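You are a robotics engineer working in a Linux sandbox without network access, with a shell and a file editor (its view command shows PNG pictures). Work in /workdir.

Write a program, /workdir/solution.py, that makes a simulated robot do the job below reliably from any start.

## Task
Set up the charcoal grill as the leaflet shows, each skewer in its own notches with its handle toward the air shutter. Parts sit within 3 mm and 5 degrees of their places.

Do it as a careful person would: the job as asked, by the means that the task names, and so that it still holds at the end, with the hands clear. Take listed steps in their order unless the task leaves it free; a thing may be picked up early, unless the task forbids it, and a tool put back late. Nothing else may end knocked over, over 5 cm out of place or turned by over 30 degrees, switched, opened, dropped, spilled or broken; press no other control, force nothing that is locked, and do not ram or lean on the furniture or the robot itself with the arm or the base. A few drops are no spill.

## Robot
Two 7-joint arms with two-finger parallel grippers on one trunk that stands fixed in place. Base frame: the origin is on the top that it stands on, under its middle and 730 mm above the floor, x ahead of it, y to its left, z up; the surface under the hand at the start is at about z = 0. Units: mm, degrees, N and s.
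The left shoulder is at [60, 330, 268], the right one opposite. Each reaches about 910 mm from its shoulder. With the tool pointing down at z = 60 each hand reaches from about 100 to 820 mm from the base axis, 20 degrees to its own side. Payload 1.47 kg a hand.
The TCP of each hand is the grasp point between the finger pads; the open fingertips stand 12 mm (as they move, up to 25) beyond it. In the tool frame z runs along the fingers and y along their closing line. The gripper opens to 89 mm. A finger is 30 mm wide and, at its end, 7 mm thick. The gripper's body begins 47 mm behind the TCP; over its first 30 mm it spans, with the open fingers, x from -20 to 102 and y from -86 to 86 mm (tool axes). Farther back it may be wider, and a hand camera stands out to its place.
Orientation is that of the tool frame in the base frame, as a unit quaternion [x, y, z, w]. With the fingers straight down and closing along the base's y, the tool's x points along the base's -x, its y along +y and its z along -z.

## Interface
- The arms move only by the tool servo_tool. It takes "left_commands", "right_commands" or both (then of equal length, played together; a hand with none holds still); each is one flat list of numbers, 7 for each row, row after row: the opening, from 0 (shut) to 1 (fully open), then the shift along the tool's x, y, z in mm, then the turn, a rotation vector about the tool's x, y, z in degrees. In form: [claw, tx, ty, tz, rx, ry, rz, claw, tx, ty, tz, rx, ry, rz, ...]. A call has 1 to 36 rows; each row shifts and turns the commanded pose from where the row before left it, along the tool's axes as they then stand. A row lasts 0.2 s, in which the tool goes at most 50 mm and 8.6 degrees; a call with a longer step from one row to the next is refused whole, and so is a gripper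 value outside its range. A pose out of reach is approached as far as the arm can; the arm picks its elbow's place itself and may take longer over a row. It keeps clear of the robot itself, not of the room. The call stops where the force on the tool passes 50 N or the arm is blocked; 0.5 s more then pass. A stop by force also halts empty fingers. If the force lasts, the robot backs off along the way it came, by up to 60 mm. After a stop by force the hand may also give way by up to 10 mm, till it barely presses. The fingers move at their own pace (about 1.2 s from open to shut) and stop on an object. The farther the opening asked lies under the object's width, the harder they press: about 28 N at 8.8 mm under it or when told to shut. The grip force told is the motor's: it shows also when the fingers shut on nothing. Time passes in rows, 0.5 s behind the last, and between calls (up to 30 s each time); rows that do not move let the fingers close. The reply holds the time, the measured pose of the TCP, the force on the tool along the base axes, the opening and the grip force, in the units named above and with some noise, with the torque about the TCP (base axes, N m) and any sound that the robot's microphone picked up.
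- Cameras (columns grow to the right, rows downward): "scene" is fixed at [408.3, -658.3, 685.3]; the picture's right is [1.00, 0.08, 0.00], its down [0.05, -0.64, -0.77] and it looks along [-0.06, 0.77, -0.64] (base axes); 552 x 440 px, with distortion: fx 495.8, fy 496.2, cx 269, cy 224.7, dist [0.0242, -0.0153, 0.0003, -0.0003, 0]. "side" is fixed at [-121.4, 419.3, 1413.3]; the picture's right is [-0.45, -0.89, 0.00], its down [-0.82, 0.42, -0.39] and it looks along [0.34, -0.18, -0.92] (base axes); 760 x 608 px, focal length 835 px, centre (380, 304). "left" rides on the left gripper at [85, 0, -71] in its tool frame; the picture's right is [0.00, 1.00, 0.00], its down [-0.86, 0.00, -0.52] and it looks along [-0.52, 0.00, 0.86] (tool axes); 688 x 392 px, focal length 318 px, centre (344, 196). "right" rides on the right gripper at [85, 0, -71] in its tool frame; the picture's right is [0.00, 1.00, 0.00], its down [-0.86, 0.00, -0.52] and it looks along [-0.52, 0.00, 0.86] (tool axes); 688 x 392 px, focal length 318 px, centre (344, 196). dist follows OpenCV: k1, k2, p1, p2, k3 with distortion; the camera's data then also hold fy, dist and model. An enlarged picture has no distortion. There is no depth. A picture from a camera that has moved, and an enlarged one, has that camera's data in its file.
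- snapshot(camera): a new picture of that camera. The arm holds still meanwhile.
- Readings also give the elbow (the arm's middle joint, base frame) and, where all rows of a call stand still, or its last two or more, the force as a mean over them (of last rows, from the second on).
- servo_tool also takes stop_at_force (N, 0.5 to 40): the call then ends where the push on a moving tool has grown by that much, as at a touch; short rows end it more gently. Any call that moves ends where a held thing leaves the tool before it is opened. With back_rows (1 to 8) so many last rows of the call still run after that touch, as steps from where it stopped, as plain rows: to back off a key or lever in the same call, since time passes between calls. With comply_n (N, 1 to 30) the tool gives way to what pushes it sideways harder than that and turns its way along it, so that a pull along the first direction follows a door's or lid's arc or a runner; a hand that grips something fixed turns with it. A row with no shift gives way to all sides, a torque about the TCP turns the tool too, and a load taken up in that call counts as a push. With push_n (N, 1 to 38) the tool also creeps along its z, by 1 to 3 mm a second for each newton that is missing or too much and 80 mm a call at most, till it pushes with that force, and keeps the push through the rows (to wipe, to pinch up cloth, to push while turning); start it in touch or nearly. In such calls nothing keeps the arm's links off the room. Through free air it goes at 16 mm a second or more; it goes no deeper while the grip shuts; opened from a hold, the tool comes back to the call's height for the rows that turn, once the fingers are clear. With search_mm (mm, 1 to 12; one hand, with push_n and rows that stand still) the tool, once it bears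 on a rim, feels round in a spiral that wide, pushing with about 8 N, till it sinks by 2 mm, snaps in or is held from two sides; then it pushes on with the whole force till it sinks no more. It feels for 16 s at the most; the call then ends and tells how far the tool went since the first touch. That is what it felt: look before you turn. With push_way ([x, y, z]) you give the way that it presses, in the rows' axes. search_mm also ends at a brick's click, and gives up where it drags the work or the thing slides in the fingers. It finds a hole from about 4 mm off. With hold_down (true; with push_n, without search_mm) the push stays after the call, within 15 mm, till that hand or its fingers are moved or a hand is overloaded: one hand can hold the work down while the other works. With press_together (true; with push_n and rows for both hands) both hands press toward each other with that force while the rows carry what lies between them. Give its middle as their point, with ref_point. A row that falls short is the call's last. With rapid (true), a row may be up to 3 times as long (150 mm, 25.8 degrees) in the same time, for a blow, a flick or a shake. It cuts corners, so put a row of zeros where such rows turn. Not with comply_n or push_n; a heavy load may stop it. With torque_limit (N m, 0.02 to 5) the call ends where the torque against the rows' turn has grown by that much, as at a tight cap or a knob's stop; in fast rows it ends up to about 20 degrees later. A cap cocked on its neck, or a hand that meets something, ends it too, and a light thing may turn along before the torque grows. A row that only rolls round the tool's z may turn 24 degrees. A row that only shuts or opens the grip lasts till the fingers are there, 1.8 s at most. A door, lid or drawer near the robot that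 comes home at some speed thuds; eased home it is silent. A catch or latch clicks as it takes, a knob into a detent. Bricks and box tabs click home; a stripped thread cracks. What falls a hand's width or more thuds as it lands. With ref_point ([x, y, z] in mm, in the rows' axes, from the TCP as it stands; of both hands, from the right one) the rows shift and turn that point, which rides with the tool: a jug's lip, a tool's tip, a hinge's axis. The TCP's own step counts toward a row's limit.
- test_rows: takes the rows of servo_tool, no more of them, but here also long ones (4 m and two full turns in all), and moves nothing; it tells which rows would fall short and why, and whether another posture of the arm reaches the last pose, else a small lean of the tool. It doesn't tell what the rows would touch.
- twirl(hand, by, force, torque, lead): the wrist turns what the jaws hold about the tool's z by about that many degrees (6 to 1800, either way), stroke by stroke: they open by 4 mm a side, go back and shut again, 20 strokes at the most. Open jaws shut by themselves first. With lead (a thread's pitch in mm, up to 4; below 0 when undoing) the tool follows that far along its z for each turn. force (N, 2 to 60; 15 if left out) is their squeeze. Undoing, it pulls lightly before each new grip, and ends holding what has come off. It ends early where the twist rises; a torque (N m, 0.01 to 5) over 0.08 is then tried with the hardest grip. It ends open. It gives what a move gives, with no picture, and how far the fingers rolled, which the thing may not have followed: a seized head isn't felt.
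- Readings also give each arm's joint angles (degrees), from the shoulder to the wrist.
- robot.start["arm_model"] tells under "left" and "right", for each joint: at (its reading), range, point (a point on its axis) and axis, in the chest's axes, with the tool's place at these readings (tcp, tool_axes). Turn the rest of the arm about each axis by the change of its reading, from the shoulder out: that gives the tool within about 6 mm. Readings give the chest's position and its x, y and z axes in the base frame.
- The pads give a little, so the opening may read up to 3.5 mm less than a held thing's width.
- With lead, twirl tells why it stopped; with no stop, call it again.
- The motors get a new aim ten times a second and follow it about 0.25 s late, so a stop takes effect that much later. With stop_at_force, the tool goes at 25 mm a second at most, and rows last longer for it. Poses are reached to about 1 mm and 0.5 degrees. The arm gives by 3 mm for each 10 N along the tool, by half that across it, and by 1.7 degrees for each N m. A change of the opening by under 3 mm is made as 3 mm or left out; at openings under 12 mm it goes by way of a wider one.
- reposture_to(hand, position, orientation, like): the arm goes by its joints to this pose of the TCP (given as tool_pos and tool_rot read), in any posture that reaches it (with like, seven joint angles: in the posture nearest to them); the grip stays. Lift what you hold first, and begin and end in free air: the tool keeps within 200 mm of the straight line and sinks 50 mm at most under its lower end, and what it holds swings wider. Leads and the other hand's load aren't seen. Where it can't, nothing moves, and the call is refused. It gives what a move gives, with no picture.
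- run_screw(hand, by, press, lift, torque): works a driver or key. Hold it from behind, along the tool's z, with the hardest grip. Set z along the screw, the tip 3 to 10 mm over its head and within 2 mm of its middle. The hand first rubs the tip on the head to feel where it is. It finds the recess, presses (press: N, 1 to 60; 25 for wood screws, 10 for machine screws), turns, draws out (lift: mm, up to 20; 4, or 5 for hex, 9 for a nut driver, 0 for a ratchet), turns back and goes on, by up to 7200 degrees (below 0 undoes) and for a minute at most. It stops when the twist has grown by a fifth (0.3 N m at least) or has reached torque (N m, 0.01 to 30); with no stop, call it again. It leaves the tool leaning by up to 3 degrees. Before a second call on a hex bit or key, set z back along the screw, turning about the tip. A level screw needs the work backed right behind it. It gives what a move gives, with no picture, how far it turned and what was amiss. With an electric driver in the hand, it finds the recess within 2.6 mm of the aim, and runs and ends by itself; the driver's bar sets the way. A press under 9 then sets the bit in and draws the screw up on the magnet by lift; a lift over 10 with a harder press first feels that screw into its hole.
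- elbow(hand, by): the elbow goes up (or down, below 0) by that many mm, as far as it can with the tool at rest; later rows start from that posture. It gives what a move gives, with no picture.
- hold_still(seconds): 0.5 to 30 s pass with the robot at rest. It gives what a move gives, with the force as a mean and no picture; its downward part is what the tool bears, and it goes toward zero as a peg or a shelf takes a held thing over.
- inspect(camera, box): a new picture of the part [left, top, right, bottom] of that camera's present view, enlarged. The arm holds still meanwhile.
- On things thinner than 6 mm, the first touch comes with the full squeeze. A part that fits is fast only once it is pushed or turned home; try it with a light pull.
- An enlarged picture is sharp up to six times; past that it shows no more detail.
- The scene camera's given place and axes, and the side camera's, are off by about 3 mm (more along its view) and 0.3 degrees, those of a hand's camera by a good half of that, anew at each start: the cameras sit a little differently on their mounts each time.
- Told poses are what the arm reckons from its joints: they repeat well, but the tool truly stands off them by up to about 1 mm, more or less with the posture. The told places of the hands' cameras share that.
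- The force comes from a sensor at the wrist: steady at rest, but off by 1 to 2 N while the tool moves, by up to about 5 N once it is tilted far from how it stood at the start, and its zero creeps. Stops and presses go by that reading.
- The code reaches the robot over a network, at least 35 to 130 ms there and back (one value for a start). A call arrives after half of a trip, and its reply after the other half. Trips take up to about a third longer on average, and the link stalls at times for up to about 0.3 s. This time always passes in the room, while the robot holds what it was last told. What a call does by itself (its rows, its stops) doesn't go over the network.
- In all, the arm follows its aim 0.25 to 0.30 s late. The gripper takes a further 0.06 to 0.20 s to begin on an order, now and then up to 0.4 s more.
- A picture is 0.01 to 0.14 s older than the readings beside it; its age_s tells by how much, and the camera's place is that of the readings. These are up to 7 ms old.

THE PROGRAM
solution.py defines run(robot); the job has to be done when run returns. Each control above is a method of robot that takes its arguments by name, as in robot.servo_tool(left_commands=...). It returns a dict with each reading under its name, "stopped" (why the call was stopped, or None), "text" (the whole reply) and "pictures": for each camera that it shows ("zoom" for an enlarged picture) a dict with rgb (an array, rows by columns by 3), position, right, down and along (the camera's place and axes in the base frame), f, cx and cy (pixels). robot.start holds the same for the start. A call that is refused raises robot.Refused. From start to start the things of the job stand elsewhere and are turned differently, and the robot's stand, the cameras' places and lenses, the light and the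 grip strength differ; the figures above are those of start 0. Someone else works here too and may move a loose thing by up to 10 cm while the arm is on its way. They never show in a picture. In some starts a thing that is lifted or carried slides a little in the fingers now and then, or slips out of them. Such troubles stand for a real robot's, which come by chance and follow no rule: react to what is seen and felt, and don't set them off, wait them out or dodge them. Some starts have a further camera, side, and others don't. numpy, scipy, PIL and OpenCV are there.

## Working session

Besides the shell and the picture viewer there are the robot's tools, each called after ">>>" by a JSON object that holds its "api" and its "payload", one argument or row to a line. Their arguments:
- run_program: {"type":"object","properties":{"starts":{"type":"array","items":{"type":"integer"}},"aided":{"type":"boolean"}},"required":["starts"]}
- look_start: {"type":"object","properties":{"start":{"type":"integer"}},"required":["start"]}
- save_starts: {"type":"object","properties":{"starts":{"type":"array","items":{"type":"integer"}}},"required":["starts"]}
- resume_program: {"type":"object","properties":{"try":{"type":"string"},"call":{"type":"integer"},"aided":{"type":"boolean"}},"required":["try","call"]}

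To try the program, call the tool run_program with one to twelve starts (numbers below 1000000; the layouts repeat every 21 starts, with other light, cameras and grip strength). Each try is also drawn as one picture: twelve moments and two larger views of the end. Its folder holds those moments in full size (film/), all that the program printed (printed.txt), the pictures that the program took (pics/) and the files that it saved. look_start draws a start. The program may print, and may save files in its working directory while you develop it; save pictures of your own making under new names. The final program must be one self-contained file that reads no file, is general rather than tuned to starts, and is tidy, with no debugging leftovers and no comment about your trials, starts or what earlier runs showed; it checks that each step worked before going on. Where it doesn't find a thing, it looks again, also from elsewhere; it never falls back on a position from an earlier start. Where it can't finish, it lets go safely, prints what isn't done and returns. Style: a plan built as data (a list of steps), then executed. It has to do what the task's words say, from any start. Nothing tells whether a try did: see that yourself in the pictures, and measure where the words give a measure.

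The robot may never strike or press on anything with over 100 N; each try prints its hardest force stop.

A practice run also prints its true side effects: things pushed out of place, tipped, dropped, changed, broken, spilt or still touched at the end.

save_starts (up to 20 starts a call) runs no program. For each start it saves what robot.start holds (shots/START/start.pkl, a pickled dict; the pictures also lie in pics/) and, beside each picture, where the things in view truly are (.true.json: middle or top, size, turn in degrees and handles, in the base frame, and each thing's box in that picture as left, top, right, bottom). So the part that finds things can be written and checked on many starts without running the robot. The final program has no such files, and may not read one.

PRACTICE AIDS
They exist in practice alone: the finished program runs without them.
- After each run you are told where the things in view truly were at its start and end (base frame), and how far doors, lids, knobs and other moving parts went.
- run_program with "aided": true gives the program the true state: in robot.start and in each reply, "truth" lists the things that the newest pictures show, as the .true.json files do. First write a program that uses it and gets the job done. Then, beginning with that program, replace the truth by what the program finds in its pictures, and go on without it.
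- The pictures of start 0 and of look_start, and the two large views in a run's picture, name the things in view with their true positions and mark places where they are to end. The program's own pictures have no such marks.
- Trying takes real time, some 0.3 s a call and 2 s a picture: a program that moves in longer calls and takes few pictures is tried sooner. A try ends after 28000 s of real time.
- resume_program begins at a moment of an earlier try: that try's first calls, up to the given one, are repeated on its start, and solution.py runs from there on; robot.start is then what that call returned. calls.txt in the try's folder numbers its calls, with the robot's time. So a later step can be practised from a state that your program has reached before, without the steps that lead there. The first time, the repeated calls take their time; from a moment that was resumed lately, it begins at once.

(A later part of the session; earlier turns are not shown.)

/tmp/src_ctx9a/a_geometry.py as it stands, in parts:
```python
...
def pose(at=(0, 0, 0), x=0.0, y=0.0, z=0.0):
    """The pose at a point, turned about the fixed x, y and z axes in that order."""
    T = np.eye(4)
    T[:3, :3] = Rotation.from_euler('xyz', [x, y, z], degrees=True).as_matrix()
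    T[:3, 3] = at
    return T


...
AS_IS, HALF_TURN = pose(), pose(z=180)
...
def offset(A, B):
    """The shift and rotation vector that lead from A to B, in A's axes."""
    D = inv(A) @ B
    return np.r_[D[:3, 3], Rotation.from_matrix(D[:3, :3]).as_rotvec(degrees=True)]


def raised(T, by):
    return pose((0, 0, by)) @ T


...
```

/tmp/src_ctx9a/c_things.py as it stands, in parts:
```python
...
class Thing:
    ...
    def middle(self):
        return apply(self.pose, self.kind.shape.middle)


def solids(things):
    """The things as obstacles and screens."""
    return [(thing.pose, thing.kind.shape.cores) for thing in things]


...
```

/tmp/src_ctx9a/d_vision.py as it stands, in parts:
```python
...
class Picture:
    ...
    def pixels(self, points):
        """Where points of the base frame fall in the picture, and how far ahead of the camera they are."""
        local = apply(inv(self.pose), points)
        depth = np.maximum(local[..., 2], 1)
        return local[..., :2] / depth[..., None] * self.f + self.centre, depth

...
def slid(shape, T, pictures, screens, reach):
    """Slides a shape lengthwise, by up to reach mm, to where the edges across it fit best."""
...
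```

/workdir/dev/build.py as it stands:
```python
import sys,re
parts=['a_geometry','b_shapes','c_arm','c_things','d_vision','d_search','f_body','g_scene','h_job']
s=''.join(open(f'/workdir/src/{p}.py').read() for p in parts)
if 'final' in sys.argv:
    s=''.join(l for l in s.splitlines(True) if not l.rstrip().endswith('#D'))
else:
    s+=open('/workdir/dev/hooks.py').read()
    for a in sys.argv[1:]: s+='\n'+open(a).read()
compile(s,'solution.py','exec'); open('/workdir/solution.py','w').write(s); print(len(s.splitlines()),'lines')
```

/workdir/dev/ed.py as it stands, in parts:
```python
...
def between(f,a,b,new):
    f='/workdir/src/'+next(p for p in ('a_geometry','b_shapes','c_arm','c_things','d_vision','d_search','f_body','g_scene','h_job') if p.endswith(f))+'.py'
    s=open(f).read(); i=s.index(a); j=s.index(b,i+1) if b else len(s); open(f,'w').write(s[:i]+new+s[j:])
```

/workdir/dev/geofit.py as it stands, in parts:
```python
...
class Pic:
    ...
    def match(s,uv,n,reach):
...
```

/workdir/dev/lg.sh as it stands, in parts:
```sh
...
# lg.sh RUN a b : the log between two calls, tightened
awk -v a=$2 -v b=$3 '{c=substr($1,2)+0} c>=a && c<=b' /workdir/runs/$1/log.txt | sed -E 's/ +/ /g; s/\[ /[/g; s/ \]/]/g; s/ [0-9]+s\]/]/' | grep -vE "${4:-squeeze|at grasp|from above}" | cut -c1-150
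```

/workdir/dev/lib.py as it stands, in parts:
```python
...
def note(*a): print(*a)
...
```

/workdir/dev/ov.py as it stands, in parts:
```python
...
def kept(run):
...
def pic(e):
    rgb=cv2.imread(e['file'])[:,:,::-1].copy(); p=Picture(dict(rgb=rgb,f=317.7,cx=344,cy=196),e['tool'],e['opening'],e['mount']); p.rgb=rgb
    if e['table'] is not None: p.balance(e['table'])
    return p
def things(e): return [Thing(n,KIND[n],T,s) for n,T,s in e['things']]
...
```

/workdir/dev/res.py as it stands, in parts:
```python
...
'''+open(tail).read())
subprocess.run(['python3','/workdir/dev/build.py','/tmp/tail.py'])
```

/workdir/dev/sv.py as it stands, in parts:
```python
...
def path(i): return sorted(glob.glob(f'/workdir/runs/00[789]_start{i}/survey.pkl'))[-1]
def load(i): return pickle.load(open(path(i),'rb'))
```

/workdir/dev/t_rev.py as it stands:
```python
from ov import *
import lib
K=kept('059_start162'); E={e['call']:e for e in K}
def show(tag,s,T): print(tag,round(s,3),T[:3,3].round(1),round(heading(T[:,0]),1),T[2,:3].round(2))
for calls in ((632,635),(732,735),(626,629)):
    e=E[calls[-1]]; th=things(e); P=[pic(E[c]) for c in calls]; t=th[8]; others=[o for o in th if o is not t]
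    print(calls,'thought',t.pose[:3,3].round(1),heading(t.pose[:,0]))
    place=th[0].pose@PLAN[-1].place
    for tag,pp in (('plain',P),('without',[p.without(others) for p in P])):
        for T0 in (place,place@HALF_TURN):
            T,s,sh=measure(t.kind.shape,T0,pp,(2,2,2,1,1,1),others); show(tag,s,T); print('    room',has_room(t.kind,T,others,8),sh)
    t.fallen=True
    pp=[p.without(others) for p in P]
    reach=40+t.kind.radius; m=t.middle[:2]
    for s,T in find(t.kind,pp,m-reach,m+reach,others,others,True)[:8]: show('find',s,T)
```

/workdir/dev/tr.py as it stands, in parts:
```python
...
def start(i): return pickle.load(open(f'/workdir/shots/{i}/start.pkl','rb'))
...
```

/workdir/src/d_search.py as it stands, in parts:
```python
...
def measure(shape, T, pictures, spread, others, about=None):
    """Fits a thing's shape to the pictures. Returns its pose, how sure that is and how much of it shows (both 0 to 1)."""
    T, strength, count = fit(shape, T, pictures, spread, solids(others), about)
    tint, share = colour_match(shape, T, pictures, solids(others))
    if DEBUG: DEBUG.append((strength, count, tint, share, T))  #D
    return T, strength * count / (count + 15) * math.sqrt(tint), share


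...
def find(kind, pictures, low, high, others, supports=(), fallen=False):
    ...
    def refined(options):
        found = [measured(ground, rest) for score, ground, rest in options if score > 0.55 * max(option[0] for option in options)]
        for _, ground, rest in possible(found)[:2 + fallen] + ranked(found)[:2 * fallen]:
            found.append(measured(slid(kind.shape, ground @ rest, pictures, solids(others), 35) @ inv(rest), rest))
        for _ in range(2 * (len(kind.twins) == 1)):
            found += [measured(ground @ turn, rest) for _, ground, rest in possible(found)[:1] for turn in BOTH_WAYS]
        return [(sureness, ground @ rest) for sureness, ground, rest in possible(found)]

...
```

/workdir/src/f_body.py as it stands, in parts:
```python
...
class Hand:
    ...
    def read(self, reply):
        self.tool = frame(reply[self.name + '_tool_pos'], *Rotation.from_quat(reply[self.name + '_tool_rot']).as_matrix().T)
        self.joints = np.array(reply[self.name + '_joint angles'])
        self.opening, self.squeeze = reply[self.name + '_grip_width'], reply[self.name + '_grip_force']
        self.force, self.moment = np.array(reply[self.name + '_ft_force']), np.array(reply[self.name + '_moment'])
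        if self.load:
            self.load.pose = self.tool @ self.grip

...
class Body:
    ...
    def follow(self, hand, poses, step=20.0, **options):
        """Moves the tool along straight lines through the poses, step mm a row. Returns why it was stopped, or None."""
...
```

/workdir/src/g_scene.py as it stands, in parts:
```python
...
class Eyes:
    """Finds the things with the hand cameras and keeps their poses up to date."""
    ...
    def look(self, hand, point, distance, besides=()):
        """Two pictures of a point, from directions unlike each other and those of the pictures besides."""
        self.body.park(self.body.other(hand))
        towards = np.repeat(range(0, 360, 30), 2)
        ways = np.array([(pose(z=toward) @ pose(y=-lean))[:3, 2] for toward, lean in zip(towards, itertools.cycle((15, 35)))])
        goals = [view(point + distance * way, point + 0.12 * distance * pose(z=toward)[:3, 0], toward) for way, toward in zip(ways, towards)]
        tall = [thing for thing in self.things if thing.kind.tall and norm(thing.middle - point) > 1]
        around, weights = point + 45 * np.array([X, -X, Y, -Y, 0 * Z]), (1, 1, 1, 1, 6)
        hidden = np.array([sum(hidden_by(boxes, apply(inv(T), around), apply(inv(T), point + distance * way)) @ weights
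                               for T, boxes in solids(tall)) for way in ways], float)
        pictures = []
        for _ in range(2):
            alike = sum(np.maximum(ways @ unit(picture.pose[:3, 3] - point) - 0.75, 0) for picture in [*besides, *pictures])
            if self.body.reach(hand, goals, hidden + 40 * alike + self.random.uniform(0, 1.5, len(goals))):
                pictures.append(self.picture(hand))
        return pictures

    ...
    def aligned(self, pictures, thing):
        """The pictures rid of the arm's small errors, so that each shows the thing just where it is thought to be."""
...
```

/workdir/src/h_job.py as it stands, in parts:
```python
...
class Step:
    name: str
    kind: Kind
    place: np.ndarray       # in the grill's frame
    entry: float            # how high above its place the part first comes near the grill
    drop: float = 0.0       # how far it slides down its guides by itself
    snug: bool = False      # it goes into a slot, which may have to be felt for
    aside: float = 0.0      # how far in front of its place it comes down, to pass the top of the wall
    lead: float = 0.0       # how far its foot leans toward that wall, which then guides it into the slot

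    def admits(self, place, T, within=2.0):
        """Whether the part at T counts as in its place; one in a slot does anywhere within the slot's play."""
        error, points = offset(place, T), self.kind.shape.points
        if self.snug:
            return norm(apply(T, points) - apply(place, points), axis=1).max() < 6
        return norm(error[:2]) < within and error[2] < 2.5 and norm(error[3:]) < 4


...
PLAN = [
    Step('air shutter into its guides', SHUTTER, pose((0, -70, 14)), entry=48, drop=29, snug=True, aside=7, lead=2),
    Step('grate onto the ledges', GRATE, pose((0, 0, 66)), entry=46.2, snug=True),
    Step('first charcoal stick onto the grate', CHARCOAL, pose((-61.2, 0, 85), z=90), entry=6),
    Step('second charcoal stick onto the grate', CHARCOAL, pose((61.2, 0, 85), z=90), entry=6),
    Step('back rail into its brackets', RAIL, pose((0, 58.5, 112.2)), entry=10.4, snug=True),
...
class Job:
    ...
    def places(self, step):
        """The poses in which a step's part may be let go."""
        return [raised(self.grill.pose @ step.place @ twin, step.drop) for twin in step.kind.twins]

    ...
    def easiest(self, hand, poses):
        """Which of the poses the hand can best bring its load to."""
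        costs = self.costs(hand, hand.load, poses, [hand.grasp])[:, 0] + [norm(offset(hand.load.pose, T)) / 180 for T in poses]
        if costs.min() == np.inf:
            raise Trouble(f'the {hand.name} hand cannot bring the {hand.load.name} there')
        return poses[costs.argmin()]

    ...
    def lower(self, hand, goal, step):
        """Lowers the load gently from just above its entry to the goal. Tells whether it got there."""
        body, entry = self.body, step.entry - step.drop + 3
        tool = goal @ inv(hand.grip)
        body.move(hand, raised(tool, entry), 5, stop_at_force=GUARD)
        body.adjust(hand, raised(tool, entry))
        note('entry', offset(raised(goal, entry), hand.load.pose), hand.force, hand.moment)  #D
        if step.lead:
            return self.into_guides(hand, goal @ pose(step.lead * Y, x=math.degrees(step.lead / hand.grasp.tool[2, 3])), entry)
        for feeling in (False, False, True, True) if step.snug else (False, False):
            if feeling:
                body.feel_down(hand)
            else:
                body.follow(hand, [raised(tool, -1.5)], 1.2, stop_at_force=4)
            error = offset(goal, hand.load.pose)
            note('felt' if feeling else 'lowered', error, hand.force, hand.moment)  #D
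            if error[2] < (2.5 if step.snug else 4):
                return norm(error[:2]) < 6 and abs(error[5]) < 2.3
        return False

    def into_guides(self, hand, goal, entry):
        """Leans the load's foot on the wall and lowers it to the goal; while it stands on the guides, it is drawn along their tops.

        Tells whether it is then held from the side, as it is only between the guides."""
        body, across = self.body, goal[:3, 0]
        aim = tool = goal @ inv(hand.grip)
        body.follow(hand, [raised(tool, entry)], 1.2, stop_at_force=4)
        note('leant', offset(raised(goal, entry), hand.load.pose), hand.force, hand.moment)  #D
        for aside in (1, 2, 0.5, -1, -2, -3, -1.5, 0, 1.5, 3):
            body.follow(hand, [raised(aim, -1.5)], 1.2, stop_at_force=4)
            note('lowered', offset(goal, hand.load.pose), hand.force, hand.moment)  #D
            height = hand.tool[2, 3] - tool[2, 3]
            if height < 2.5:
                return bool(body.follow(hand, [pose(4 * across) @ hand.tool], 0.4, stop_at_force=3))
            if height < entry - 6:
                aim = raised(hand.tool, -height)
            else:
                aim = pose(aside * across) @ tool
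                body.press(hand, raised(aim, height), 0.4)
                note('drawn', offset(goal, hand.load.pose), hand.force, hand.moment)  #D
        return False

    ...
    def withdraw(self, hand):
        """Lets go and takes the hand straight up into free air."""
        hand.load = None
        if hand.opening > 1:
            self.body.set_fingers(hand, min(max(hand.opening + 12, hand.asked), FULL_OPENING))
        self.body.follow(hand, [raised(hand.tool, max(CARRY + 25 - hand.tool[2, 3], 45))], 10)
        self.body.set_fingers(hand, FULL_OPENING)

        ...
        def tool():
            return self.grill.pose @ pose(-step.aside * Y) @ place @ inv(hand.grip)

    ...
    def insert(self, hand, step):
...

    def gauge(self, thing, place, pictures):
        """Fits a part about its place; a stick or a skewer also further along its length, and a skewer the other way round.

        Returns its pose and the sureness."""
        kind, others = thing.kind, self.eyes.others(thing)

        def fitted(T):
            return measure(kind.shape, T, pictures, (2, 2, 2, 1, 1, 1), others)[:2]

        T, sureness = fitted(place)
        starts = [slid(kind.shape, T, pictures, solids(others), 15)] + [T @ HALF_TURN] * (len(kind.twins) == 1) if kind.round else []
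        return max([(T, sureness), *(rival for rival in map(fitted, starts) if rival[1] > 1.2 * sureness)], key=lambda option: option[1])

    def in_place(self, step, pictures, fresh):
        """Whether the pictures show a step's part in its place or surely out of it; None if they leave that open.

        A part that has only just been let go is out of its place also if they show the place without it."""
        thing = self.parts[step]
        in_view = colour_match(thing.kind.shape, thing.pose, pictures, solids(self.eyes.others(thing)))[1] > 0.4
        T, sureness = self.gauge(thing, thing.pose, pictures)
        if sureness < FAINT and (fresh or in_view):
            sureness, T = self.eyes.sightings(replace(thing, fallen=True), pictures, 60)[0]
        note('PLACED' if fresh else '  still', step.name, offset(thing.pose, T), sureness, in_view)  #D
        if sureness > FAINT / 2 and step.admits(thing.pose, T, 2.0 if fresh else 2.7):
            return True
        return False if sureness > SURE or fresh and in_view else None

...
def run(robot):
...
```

```bash
cd /workdir && cat > /tmp/e3.py <<'E'
import sys; sys.path.insert(0,'/workdir/dev'); from ed import *
sub('job',"""            return self.into_guides(hand, goal @ pose(step.lead * Y, x=math.degrees(step.lead / hand.grasp.tool[2, 3])), entry)
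""","""            return self.lean(hand, step.lead) and self.into_guides(hand, goal, entry)
""")
sub('job',"# how far its foot leans toward that wall, which then guides it into the slot","# how far at most its foot is leant to touch that wall, which then guides it into the slot")
sub('job',"aside=7, lead=2)","aside=7, lead=12)")
between('job',"    def into_guides(","        for aside in (1, 2,",'''    def lean(self, hand, most):
        """Tips the load about the fingers until its foot rests on the wall. Tells whether it does."""
        def tipped(by):
            return hand.load.pose @ pose(by * Y, x=math.degrees(by / hand.grasp.tool[2, 3])) @ inv(hand.grip)

        before = hand.load.pose  #D
        touched = self.body.follow(hand, [tipped(by) for by in np.arange(0.5, most, 0.5)], stop_at_force=2.5)
        note('touched', bool(touched), offset(before, hand.load.pose), hand.force, hand.moment)  #D
        self.body.follow(hand, [tipped(0.7)], stop_at_force=4)
        note('leant', offset(before, hand.load.pose), hand.force, hand.moment)  #D
        return bool(touched)

    def into_guides(self, hand, goal, entry):
        """Lowers the load from its entry to the goal; while it stands on the guides, it is drawn along their tops.

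        Tells whether it is then held from the side, as it is only between the guides."""
        body, across = self.body, goal[:3, 0]
        aim = tool = raised(hand.tool, -entry)
''')
E
python3 /tmp/e3.py; sed -n '/def lower/,/def rise/p' src/h_job.py; cat > /tmp/tl3.py <<'E'
def go(job,hand):
    step=PLAN[0]; goal=job.easiest(hand,job.places(step))
    ok=job.lower(hand,goal,step); note('RESULT',ok)
    if ok:
        t=hand.load; t.pose,t.seated,job.parts[step]=raised(goal,-step.drop),True,t; job.withdraw(hand)
    print(open('log.txt').read())
E
python3 dev/res.py 059_start160 166 /tmp/tl3.py
```

```text
    def lower(self, hand, goal, step):
        """Lowers the load gently from just above its entry to the goal. Tells whether it got there."""
        body, entry = self.body, step.entry - step.drop + 3
        tool = goal @ inv(hand.grip)
        body.move(hand, raised(tool, entry), 5, stop_at_force=GUARD)
        body.adjust(hand, raised(tool, entry))
        note('entry', offset(raised(goal, entry), hand.load.pose), hand.force, hand.moment)  #D
        if step.lead:
            return self.lean(hand, step.lead) and self.into_guides(hand, goal, entry)
        for feeling in (False, False, True, True) if step.snug else (False, False):
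            if feeling:
                body.feel_down(hand)
            else:
                body.follow(hand, [raised(tool, -1.5)], 1.2, stop_at_force=4)
            error = offset(goal, hand.load.pose)
            note('felt' if feeling else 'lowered', error, hand.force, hand.moment)  #D
            if error[2] < (2.5 if step.snug else 4):
                return norm(error[:2]) < 6 and abs(error[5]) < 2.3
        return False

    def lean(self, hand, most):
        """Tips the load about the fingers until its foot rests on the wall. Tells whether it does."""
        def tipped(by):
            return hand.load.pose @ pose(by * Y, x=math.degrees(by / hand.grasp.tool[2, 3])) @ inv(hand.grip)

        before = hand.load.pose  #D
        touched = self.body.follow(hand, [tipped(by) for by in np.arange(0.5, most, 0.5)], stop_at_force=2.5)
        note('touched', bool(touched), offset(before, hand.load.pose), hand.force, hand.moment)  #D
        self.body.follow(hand, [tipped(0.7)], stop_at_force=4)
        note('leant', offset(before, hand.load.pose), hand.force, hand.moment)  #D
        return bool(touched)

    def into_guides(self, hand, goal, entry):
        """Lowers the load from its entry to the goal; while it stands on the guides, it is drawn along their tops.

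        Tells whether it is then held from the side, as it is only between the guides."""
        body, across = self.body, goal[:3, 0]
        aim = tool = raised(hand.tool, -entry)
        for aside in (1, 2, 0.5, -1, -2, -3, -1.5, 0, 1.5, 3):
            body.follow(hand, [raised(aim, -1.5)], 1.2, stop_at_force=4)
            note('lowered', offset(goal, hand.load.pose), hand.force, hand.moment)  #D
            height = hand.tool[2, 3] - tool[2, 3]
            if height < 2.5:
                return bool(body.follow(hand, [pose(4 * across) @ hand.tool], 0.4, stop_at_force=3))
            if height < entry - 6:
                aim = raised(hand.tool, -height)
            else:
                aim = pose(aside * across) @ tool
                body.press(hand, raised(aim, height), 0.4)
                note('drawn', offset(goal, hand.load.pose), hand.force, hand.moment)  #D
        return False

    def rise(self, hand):
2181 lines
call 166
```

>>> {"api": "resume_program", "payload": {
  "try": "059_start160",
  "call": 166,
  "aided": true
}}

```text
start 160: the program ran to its end; ended at 348 s after 20 calls; force stops 0; side effects: none; picture: runs/060_start160/film.png
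truly, at the start (base frame, mm): clay table grill middle [263.0, 246.0, 62.0], turned -84.0 degrees; iron fire grate middle [229.0, 600.0, 16.0], turned -86.0 degrees; air shutter middle [460.0, -122.0, 4.0], turned -66.0 degrees; notched rail middle [414.0, 536.0, 20.0], turned -87.0 degrees; charcoal stick middle [440.0, 193.0, 13.0], turned -96.0 degrees; notched rail middle [461.0, 539.0, 20.0], turned -87.0 degrees; charcoal stick middle [643.0, 97.0, 13.0], turned -172.0 degrees; chicken skewer middle [196.0, -123.0, 21.0], turned -18.0 degrees; pepper skewer middle [305.0, -242.0, 13.0], turned -21.0 degrees; meatball skewer middle [149.0, 12.0, 21.0], turned 111.0 degrees; shutter stand middle [445.0, 15.0, 20.0], turned -90.0 degrees; skewer plate middle [216.0, -65.0, 5.0], turned -74.0 degrees; leaflet middle [633.0, 482.0, 133.0], turned -92.0 degrees; rail holder middle [437.0, 537.0, 9.0], turned -87.0 degrees
truly, at the end (base frame, mm): clay table grill middle [263.0, 246.0, 62.0], turned -84.0 degrees; iron fire grate middle [229.0, 600.0, 16.0], turned -86.0 degrees; air shutter middle [186.0, 239.0, 60.0], turned -84.0 degrees; notched rail middle [414.0, 536.0, 20.0], turned -87.0 degrees; charcoal stick middle [440.0, 193.0, 13.0], turned -96.0 degrees; notched rail middle [461.0, 539.0, 20.0], turned -87.0 degrees; charcoal stick middle [643.0, 97.0, 13.0], turned -172.0 degrees; chicken skewer middle [196.0, -123.0, 21.0], turned -18.0 degrees; pepper skewer middle [305.0, -242.0, 13.0], turned -21.0 degrees; meatball skewer middle [149.0, 12.0, 21.0], turned 111.0 degrees; skewer plate middle [216.0, -65.0, 5.0], turned -74.0 degrees; shutter stand middle [445.0, 15.0, 20.0], turned -90.0 degrees; rail holder middle [437.0, 537.0, 9.0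], turned -87.0 degrees
[171 322s] entry [ 0.1   0.16 -0.16  0.24  0.05 -0.14] [-0.4  0.2  0.5] [-0.13 -0.04  0.05]
[172 324s] touched True [-0.03  3.08 -0.03  1.59 -0.08 -0.  ] [0.  0.5 0.1] [-0.06 -0.03  0.03]
[173 326s] leant [ 0.13  2.98 -0.03  1.59 -0.18  0.04] [0.  0.3 0. ] [-0.04 -0.07  0.03]
[174 327s] lowered [ 0.08  3.18 21.75  2.07 -0.26 -0.06] [0.  0.2 0.6] [-0.09 -0.03  0.03]
[175 328s] drawn [ 0.41  3.11 22.03  1.84  0.12 -0.08] [0.6 1.7 2.5] [-0.01 -0.11  0.06]
[176 330s] lowered [ 0.74  2.79 21.81  1.57 -0.09  0.01] [-0.1  0.8  0.6] [-0.09 -0.06  0.07]
[177 331s] drawn [ 0.48  2.75 21.92  1.7   0.38 -0.05] [0.2 2.9 2.2] [ 0.11 -0.07  0.06]
[178 333s] lowered [ 0.57  2.77 21.84  1.94  0.05  0.07] [-0.2  1.5  0.7] [-0.02  0.    0.05]
[179 334s] drawn [ 2.75  3.35 21.82  1.71 -0.3  -0.53] [-0.2  0.   0.3] [0.02 0.   0.02]
[180 335s] lowered [ 2.32  3.86 21.72  1.82 -0.26 -0.42] [0.1 0.8 0.5] [-0.05 -0.04  0.05]
[181 337s] drawn [-1.14  3.56 21.26  2.19 -0.12  0.  ] [ 0.4  0.1 -0.3] [-0.01 -0.07  0.01]
[182 342s] lowered [-1.61  1.58 -2.39  1.58  0.06  0.07] [ 0.   0.4 -1. ] [-0.02 -0.08  0.03]
[183 344s] RESULT True
```

```bash
cd /workdir && cat > /tmp/e4.py <<'E'
import sys; sys.path.insert(0,'/workdir/dev'); from ed import *
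sub('job',"entry=48, drop=29","entry=50, drop=29")
sub('job',"if height < entry - 6:","if height < entry - 8:")
E
python3 /tmp/e4.py; python3 dev/res.py 059_start160 219 /tmp/tl3.py
```

```text
2181 lines
call 219
```

>>> {"api": "resume_program", "payload": {
  "try": "059_start160",
  "call": 219,
  "aided": true
}}

```text
start 160: the program ran to its end; ended at 407 s after 4 calls; force stops 0; side effects: none; picture: runs/061_start160/film.png
truly, at the start (base frame, mm): clay table grill middle [263.0, 246.0, 62.0], turned -84.0 degrees; iron fire grate middle [229.0, 600.0, 16.0], turned -86.0 degrees; air shutter middle [460.0, -122.0, 4.0], turned -66.0 degrees; notched rail middle [414.0, 536.0, 20.0], turned -87.0 degrees; charcoal stick middle [440.0, 193.0, 13.0], turned -96.0 degrees; notched rail middle [461.0, 539.0, 20.0], turned -87.0 degrees; charcoal stick middle [643.0, 97.0, 13.0], turned -172.0 degrees; chicken skewer middle [196.0, -123.0, 21.0], turned -18.0 degrees; pepper skewer middle [305.0, -242.0, 13.0], turned -21.0 degrees; meatball skewer middle [149.0, 12.0, 21.0], turned 111.0 degrees; shutter stand middle [445.0, 15.0, 20.0], turned -90.0 degrees; skewer plate middle [216.0, -65.0, 5.0], turned -74.0 degrees; leaflet middle [633.0, 482.0, 133.0], turned -92.0 degrees; rail holder middle [437.0, 537.0, 9.0], turned -87.0 degrees
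truly, at the end (base frame, mm): clay table grill middle [263.0, 246.0, 62.0], turned -84.0 degrees; iron fire grate middle [229.0, 600.0, 16.0], turned -86.0 degrees; air shutter middle [285.0, -149.0, 8.0], turned 105.0 degrees; notched rail middle [414.0, 536.0, 20.0], turned -87.0 degrees; charcoal stick middle [440.0, 193.0, 13.0], turned -96.0 degrees; notched rail middle [461.0, 539.0, 20.0], turned -87.0 degrees; charcoal stick middle [643.0, 97.0, 13.0], turned -172.0 degrees; pepper skewer middle [325.0, -307.0, 13.0], turned 1.0 degrees; meatball skewer middle [149.0, 13.0, 21.0], turned 110.0 degrees; skewer plate middle [215.0, -65.0, 5.0], turned -74.0 degrees; shutter stand middle [445.0, 15.0, 20.0], turned -90.0 degrees; rail holder middle [437.0, 537.0, 9.0], turned -87.0 degrees
^^^^
  File "solution.py", line 2178, in go
    ok=job.lower(hand,goal,step); note('RESULT',ok)
  File "solution.py", line 1885, in lower
    body.move(hand, raised(tool, entry), 5, stop_at_force=GUARD)
    ~~~~~~~~~^^^^^^^^^^^^^^^^^^^^^^^^^^^^^^^^^^^^^^^^^^^^^^^^^^^
  File "solution.py", line 1302, in move
    stopped = self.follow(hand, [goal], step, **options)
  File "solution.py", line 1294, in follow
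    stopped = self.call('servo_tool', **{hand.name + '_commands': np.ravel(rows[first:first + 36]).tolist()}, **options)
  File "solution.py", line 1192, in call
    raise Trouble(f'the {thing.name} slipped out of the fingers')
<run_path>.Trouble: the air shutter slipped out of the fingers
```

```bash
cd /workdir && cat > /tmp/tl3.py <<'E'
def go(job,hand):
    step=PLAN[0]; goal=job.easiest(hand,job.places(step)); true=hand.grip.copy(); start=hand.tool.copy(); h=hand.grasp.tool[2,3]; lines=[]
    for foot,side,up in ((0,0,0),(4,0,0),(8,0,0),(-2,0,0),(0,2,0),(5,-2,2),(0,0,-2),(0,0,0)):
        hand.grip=true@pose((side,foot,up),x=math.degrees(foot/h)); note('CASE',foot,side,up)
        try: ok=job.lower(hand,goal,step)
        except Trouble as t: ok=str(t)[:50]
        note('RESULT',ok)
        if not hand.load: break
        job.body.follow(hand,[raised(hand.tool,start[2,3]-hand.tool[2,3])],3); job.body.follow(hand,[start],3)
    import re
    for l in open('log.txt'):
        if 'drawn' not in l and 'entry' not in l and 'leant' not in l: print(re.sub(' +',' ',l.split('] ',1)[1])[:48].rstrip())
E
python3 dev/res.py 059_start164 110 /tmp/tl3.py
```

```text
2187 lines
call 110
```

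>>> {"api": "resume_program", "payload": {
  "try": "059_start164",
  "call": 110,
  "aided": true
}}

```text
start 164: the program ran to its end; ended at 381 s after 93 calls; force stops 0; side effects: grill shutter is still touched; picture: runs/062_start164/film.png
truly, at the start (base frame, mm): clay table grill middle [247.0, 142.0, 62.0], turned -77.0 degrees; iron fire grate middle [205.0, 469.0, 16.0], turned 88.0 degrees; air shutter middle [452.0, 221.0, 4.0], turned -124.0 degrees; notched rail middle [470.0, 550.0, 12.0], turned -95.0 degrees; charcoal stick middle [422.0, 58.0, 13.0], turned -93.0 degrees; notched rail middle [383.0, 494.0, 20.0], turned -92.0 degrees; charcoal stick middle [527.0, 1.0, 13.0], turned 168.0 degrees; chicken skewer middle [258.0, -186.0, 21.0], turned -66.0 degrees; pepper skewer middle [522.0, -289.0, 13.0], turned 98.0 degrees; meatball skewer middle [272.0, -107.0, 21.0], turned -79.0 degrees; shutter stand middle [445.0, -85.0, 20.0], turned -90.0 degrees; leaflet middle [611.0, 455.0, 133.0], turned -91.0 degrees; skewer plate middle [299.0, -170.0, 5.0], turned -79.0 degrees; rail holder middle [359.0, 494.0, 9.0], turned -92.0 degrees
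truly, at the end (base frame, mm): clay table grill middle [247.0, 142.0, 62.0], turned -77.0 degrees; iron fire grate middle [205.0, 469.0, 16.0], turned 88.0 degrees; air shutter middle [162.0, 123.0, 117.0], turned -78.0 degrees; notched rail middle [470.0, 550.0, 12.0], turned -95.0 degrees; charcoal stick middle [422.0, 58.0, 13.0], turned -93.0 degrees; notched rail middle [383.0, 494.0, 20.0], turned -92.0 degrees; charcoal stick middle [527.0, 1.0, 13.0], turned 168.0 degrees; chicken skewer middle [258.0, -186.0, 21.0], turned -66.0 degrees; pepper skewer middle [522.0, -289.0, 13.0], turned 98.0 degrees; meatball skewer middle [272.0, -107.0, 21.0], turned -79.0 degrees; skewer plate middle [299.0, -170.0, 5.0], turned -79.0 degrees; shutter stand middle [445.0, -85.0, 20.0], turned -90.0 degrees; rail holder middle [359.0, 494.0, 9.0], turned -92.0 degrees
CASE 0 0 0
touched True [ 0.09 0.43 -0.07 0.9 0.24 0.23] [-
lowered [-0.17 1.3 18.24 1.36 0.27 0.05] [-0.2 0
lowered [-0.16 1.33 18.04 1.31 0.79 0.09] [-0.4
lowered [-0.48 1.47 14.33 1.16 0.78 0.35] [ 0.4
lowered [-0.58 1.1 -0.87 1.16 0.74 0.24] [ 0.3 -
RESULT True
CASE 4 0 0
touched True [-0.24 5.97 0.04 4.05 0.07 0.05] [
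lowered [ 0.11 6.22 18.46 4.05 -0.01 0.02] [ 0.5
lowered [ 0.12 6.24 18.76 4. 0.57 -0.1 ] [ 0. 2.
lowered [ 1.12 6.15 19.48 4.16 0.02 0.13] [ 0.1
lowered [ 4.91 6.35 19.06 3.93 -1.04 0.19] [ 0.3
lowered [-1.13 5.67 -0.9 4.32 0.13 -0.18] [ 0.5
RESULT True
CASE 8 0 0
touched False [-0.94 9.87 0.41 6.7 0.18 0.14] [-
RESULT False
CASE -2 0 0
touched True [ 0.29 1.2 -0.74 1.32 0.12 0.4 ] [
lowered [-0.26 1.51 -0.71 1.92 -0.02 0.46] [ 0.3
RESULT True
CASE 0 2 0
touched True [ 0.61 5.12 0.76 3.41 -0.17 -0.07]
lowered [ 0.76 3.9 17.62 3.28 -0.22 0.28] [ 0.7
lowered [ 1.86 5.07 -0.21 3.88 0.01 0.42] [ 0.3
RESULT True
CASE 5 -2 2
touched False [ 0.33 9.39 -0.2 6.72 -0.27 0.2 ]
RESULT False
CASE 0 0 -2
touched True [ 0.28 6.06 0.27 4.25 -0.12 0.26] [
lowered [-0.03 6.96 -0.8 4.64 -0.09 0.05] [-0.8
RESULT True
CASE 0 0 0
touched True [-0.21 6.84 0.22 4.6 -0.23 0.41] [
lowered [-0.03 8.07 12.17 5.11 -0.1 0.16] [-0.1
lowered [-0.26 7.92 3.57 5.11 -0.1 0.16] [-0.2 -
lowered [-0.14 8. -0.23 5.11 -0.1 0.16] [-0.2 -0
RESULT True
```

```bash
cd /workdir && python3 - <<'E'
import sys; sys.path.insert(0,'/workdir/dev'); from ed import *
sub('job',"self.body.follow(hand, [tipped(0.7)], stop_at_force=4)","self.body.follow(hand, [tipped(1)])")
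E
cat > dev/t_alike.py <<'E'
from ov import *
import re
from multiprocessing import Pool
FLIP={'rail':pose((0,0,24),x=180),'skewer':HALF_TURN}
def one(run):
    try: K=kept(run); L=open(f'/workdir/runs/{run}/log.txt').read().splitlines()
    except Exception: return []
    out=[]; idx={e['call']:i for i,e in enumerate(K)}
    for l in L:
        m=re.match(r'\[(\d+) \d+s\] (PLACED|choose) (?:back |front )?(rail|\w+ skewer)',l)
        if not m or int(m.group(1)) not in idx: continue
        i=idx[int(m.group(1))]; name=m.group(3); P=[pic(e) for e in K[i-1:i+1]]
        th=things(K[i] if m.group(2)=='PLACED' else K[min(i+1,len(K)-1)])
        c=[t for t in th if t.name==name and t.seated==(m.group(2)=='PLACED')]
        if not c: continue
        def aim(t): return norm(P[-1].pixels(t.middle[None])[0][0]-P[-1].centre)
        t=min(c,key=aim); others=[o for o in th if o is not t]
        if m.group(2)=='PLACED' and name=='rail': t=min(c,key=lambda t:(inv(th[0].pose)@t.pose)[1,3]*(1 if 'front' in l else -1)); others=[o for o in th if o is not t]
        T,s,_=measure(t.kind.shape,t.pose,P,(2,2,2,1,1,1),others)
        U,r,_=measure(t.kind.shape,T@FLIP[name.split()[-1]],P,(2,2,2,1,1,1),others)
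        out.append((m.group(2),name+(' flat' if name=='rail' and t.pose[2,2]<.5 else ''),round(r/s,2),round(s,2),run[9:],m.group(1)))
    return out
if __name__=='__main__':
    runs=sorted(os.path.basename(d) for d in glob.glob('/workdir/runs/05[7-9]_*'))
    with Pool(2) as P: R=sum(P.map(one,runs),[])
    for key in sorted({r[:2] for r in R}):
        v=sorted([r[2:] for r in R if r[:2]==key],reverse=True); print(key,len(v),'median',np.median([x[0] for x in v]),[tuple(map(str,x)) for x in v[:4]])
E
dev/py dev/t_alike.py | sed "s/'//g"
```

```text
(PLACED, chicken skewer) 41 median 0.6 [(0.71, 0.28, 154, 472), (0.65, 0.34, 151, 535), (0.65, 0.29, 145, 504), (0.65, 0.27, 168, 577)]
(PLACED, meatball skewer) 39 median 0.62 [(1.87, 0.2, 162, 735), (0.76, 0.29, 155, 662), (0.75, 0.26, 150, 579), (0.74, 0.24, 154, 624)]
(PLACED, pepper skewer) 39 median 0.67 [(0.74, 0.39, 149, 561), (0.74, 0.36, 163, 634), (0.74, 0.35, 165, 531), (0.74, 0.32, 169, 542)]
(PLACED, rail) 70 median 0.805 [(1.37, 0.21, 161, 364), (1.14, 0.26, 157, 341), (1.1, 0.33, 149, 397), (1.02, 0.2, 160, 697)]
(choose, chicken skewer) 38 median 0.59 [(0.69, 0.23, 142, 392), (0.65, 0.35, 145, 452), (0.64, 0.43, 161, 426), (0.64, 0.33, 161, 514)]
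(choose, meatball skewer) 36 median 0.59 [(1.74, 0.22, 162, 635), (0.68, 0.33, 154, 643), (0.67, 0.34, 154, 526), (0.65, 0.26, 156, 547)]
(choose, pepper skewer) 44 median 0.65 [(0.76, 0.35, 163, 588), (0.74, 0.42, 157, 456), (0.71, 0.43, 144, 476), (0.71, 0.4, 151, 541)]
(choose, rail) 67 median 0.85 [(1.3, 0.29, 167, 441), (1.16, 0.39, 164, 284), (1.15, 0.31, 171, 305), (1.14, 0.37, 169, 310)]
```

```bash
cd /workdir && cat > /tmp/e5.py <<'E'
import sys; sys.path.insert(0,'/workdir/dev'); from ed import *
sub('search',"""        for _ in range(2 * (len(kind.twins) == 1)):
""","""        for _ in range(2):
""")
between('job',"    def gauge(","    def in_place(",'''    def gauge(self, thing, place, pictures):
        """Fits a part about its place; a stick or a skewer also further along its length, and a skewer the other way round.

        Returns its pose and the sureness."""
        kind, others, spread = thing.kind, self.eyes.others(thing), (2, 2, 2, 1, 1, 1)
        T, sureness, _ = measure(kind.shape, place, pictures, spread, others)
        if kind.round:
            further = slid(kind.shape, T, pictures, solids(others), 15)
            for start in [further] if len(kind.twins) > 1 else [further, T @ HALF_TURN]:
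                rival, strength, _ = measure(kind.shape, start, pictures, spread, others)
                if strength > 1.2 * sureness:
                    T, sureness = rival, strength
        return T, sureness

''')
E
python3 /tmp/e5.py; cat > dev/t_rev2.py <<'E'
from ov import *
import types
K=kept('059_start162'); E={e['call']:e for e in K}
for calls in ((732,735),(626,629)):
    e=E[calls[-1]]; th=things(e); P=[pic(E[c]) for c in calls]; t=th[8]; step=PLAN[-1]
    job=Job.__new__(Job); job.things=th; job.eyes=Eyes(types.SimpleNamespace(things=th)); job.eyes.low,job.eyes.high=e['bounds']
    t.pose=th[0].pose@step.place; job.parts={step:t}
    print(calls,job.in_place(step,job.eyes.aligned(P,th[0]),True))
E
dev/py dev/t_rev2.py; dev/py dev/t_rev.py | grep -E "find|^\(" | grep -A1 "^("; ls dev/t_*.py | tr '\n' ' '; python3 dev/build.py
```

```text
PLACED meatball skewer into the right notches [   0.33    1.36   -1.32    0.07   -0.15 -179.74] 0.3612215079075914 True
(732, 735) False
PLACED meatball skewer into the right notches [ 0.84  2.22 -0.68 -0.04 -0.1  -0.11] 0.3754334048989665 True
(626, 629) False
(632, 635) thought [259.1 200.7  13. ] 0.0
find 0.302 [257.8 192.7 129.1] 173.5 [ 0. -0.  1.]
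--
(732, 735) thought [258.4 194.5 130. ] 173.28156418149237
find 0.284 [258.5 194.1 128.4] -6.3 [-0.  0.  1.]
--
(626, 629) thought [259.1 200.7  13. ] 0.0
find 0.295 [257.6 192.5 128.8] 173.3 [-0.  0.  1.]
dev/t_alike.py dev/t_back.py dev/t_bias.py dev/t_coal.py dev/t_edge.py dev/t_edge2.py dev/t_fall.py dev/t_far.py dev/t_find.py dev/t_hand.py dev/t_inh.py dev/t_inh2.py dev/t_load.py dev/t_low.py dev/t_meet.py dev/t_meet2.py dev/t_meet3.py dev/t_mount.py dev/t_mount2.py dev/t_mount3.py dev/t_park.py dev/t_pick.py dev/t_plan.py dev/t_put.py dev/t_rank.py dev/t_rev.py dev/t_rev2.py dev/t_share.py dev/t_shut.py dev/t_sim.py dev/t_skew.py dev/t_slide.py dev/t_soft.py dev/t_stats.py dev/t_tilt.py dev/t_ver.py dev/t_ver2.py dev/t_z.py 2159 lines
```

```bash
cd /workdir && for s in 167 169; do echo == $s; grep -B5 -A5 "no free way" runs/059_start$s/log.txt | sed -E 's/ +/ /g' | cut -c1-150; done; grep -c "no free way" runs/05[5-9]*/printed.txt | grep -v ":0"
```

```text
== 167
[58 96s] seen air shutter [154.4 155.7 2.4] 167.9 up [-0. 0.95 0.3 ] 0.31
[69 145s] seen grill [334.1 151.8 0.5] 89.3 up [-0. 0. 1.] 0.25
[85 174s] seen air shutter [155. 156.3 1.6] 167.9 up [-0.01 0.95 0.3 ] 0.37
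[85 174s] choose air shutter left 0 0 cost inf pick [10.8 10.6] put [0.8 0.8]
[85 174s] stage right 51 [501.89 50. 1.4 ] 21.81
[85 174s] TROUBLE the right arm has no free way
[99 204s] seen grill [334. 151.9 -0.2] 89.4 up [-0. 0. 1.] 0.21
[114 232s] seen air shutter [154.8 156.3 1.3] 168.1 up [-0. 0.96 0.29] 0.41
[114 232s] choose air shutter left 0 0 cost inf pick [10.8 12.6] put [1.5 1.5]
[114 232s] stage left 39 [580. 112. 1.4] 23.46
[126 260s] from above [ 0. 0. 0. -0. 0. 0.]
== 169
[434 751s] still back rail into its brackets [ 0.43 -0.75 0.58 0. 0.1 0.22] 0.26 True
[434 751s] still front rail into its brackets [ 0.21 -1.03 0.71 0.15 -0.14 0.01] 0.16 True
[443 782s] seen pepper skewer [ 181.3 -216.8 17.9] 23.4 up [-0. 0.12 0.99] 0.43
[443 782s] choose pepper skewer left 0 0 cost inf pick [10. 10.8] put [0.2 0. ]
[443 782s] stage left 75 [540. 8. 13.] 20.05
[443 782s] TROUBLE the left arm has no free way
[451 797s] seen pepper skewer [ 181. -216.9 19.1] 23.5 up [-0. 0.13 0.99] 0.39
[451 797s] choose pepper skewer left 0 0 cost inf pick [12. 10.8] put [1.2 0. ]
[451 797s] stage right 74 [ 460. -112. 13.] 21.53
[464 826s] from above [ 1.3 -1. 0.43 -1.47 0.08 0.46]
[468 835s] before grasp [-0.17 0.38 -0.2 0.99 0.01 0.06] 0.33
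runs/055_start125/printed.txt:1
runs/057_start146/printed.txt:1
runs/059_start167/printed.txt:1
runs/059_start169/printed.txt:1
```

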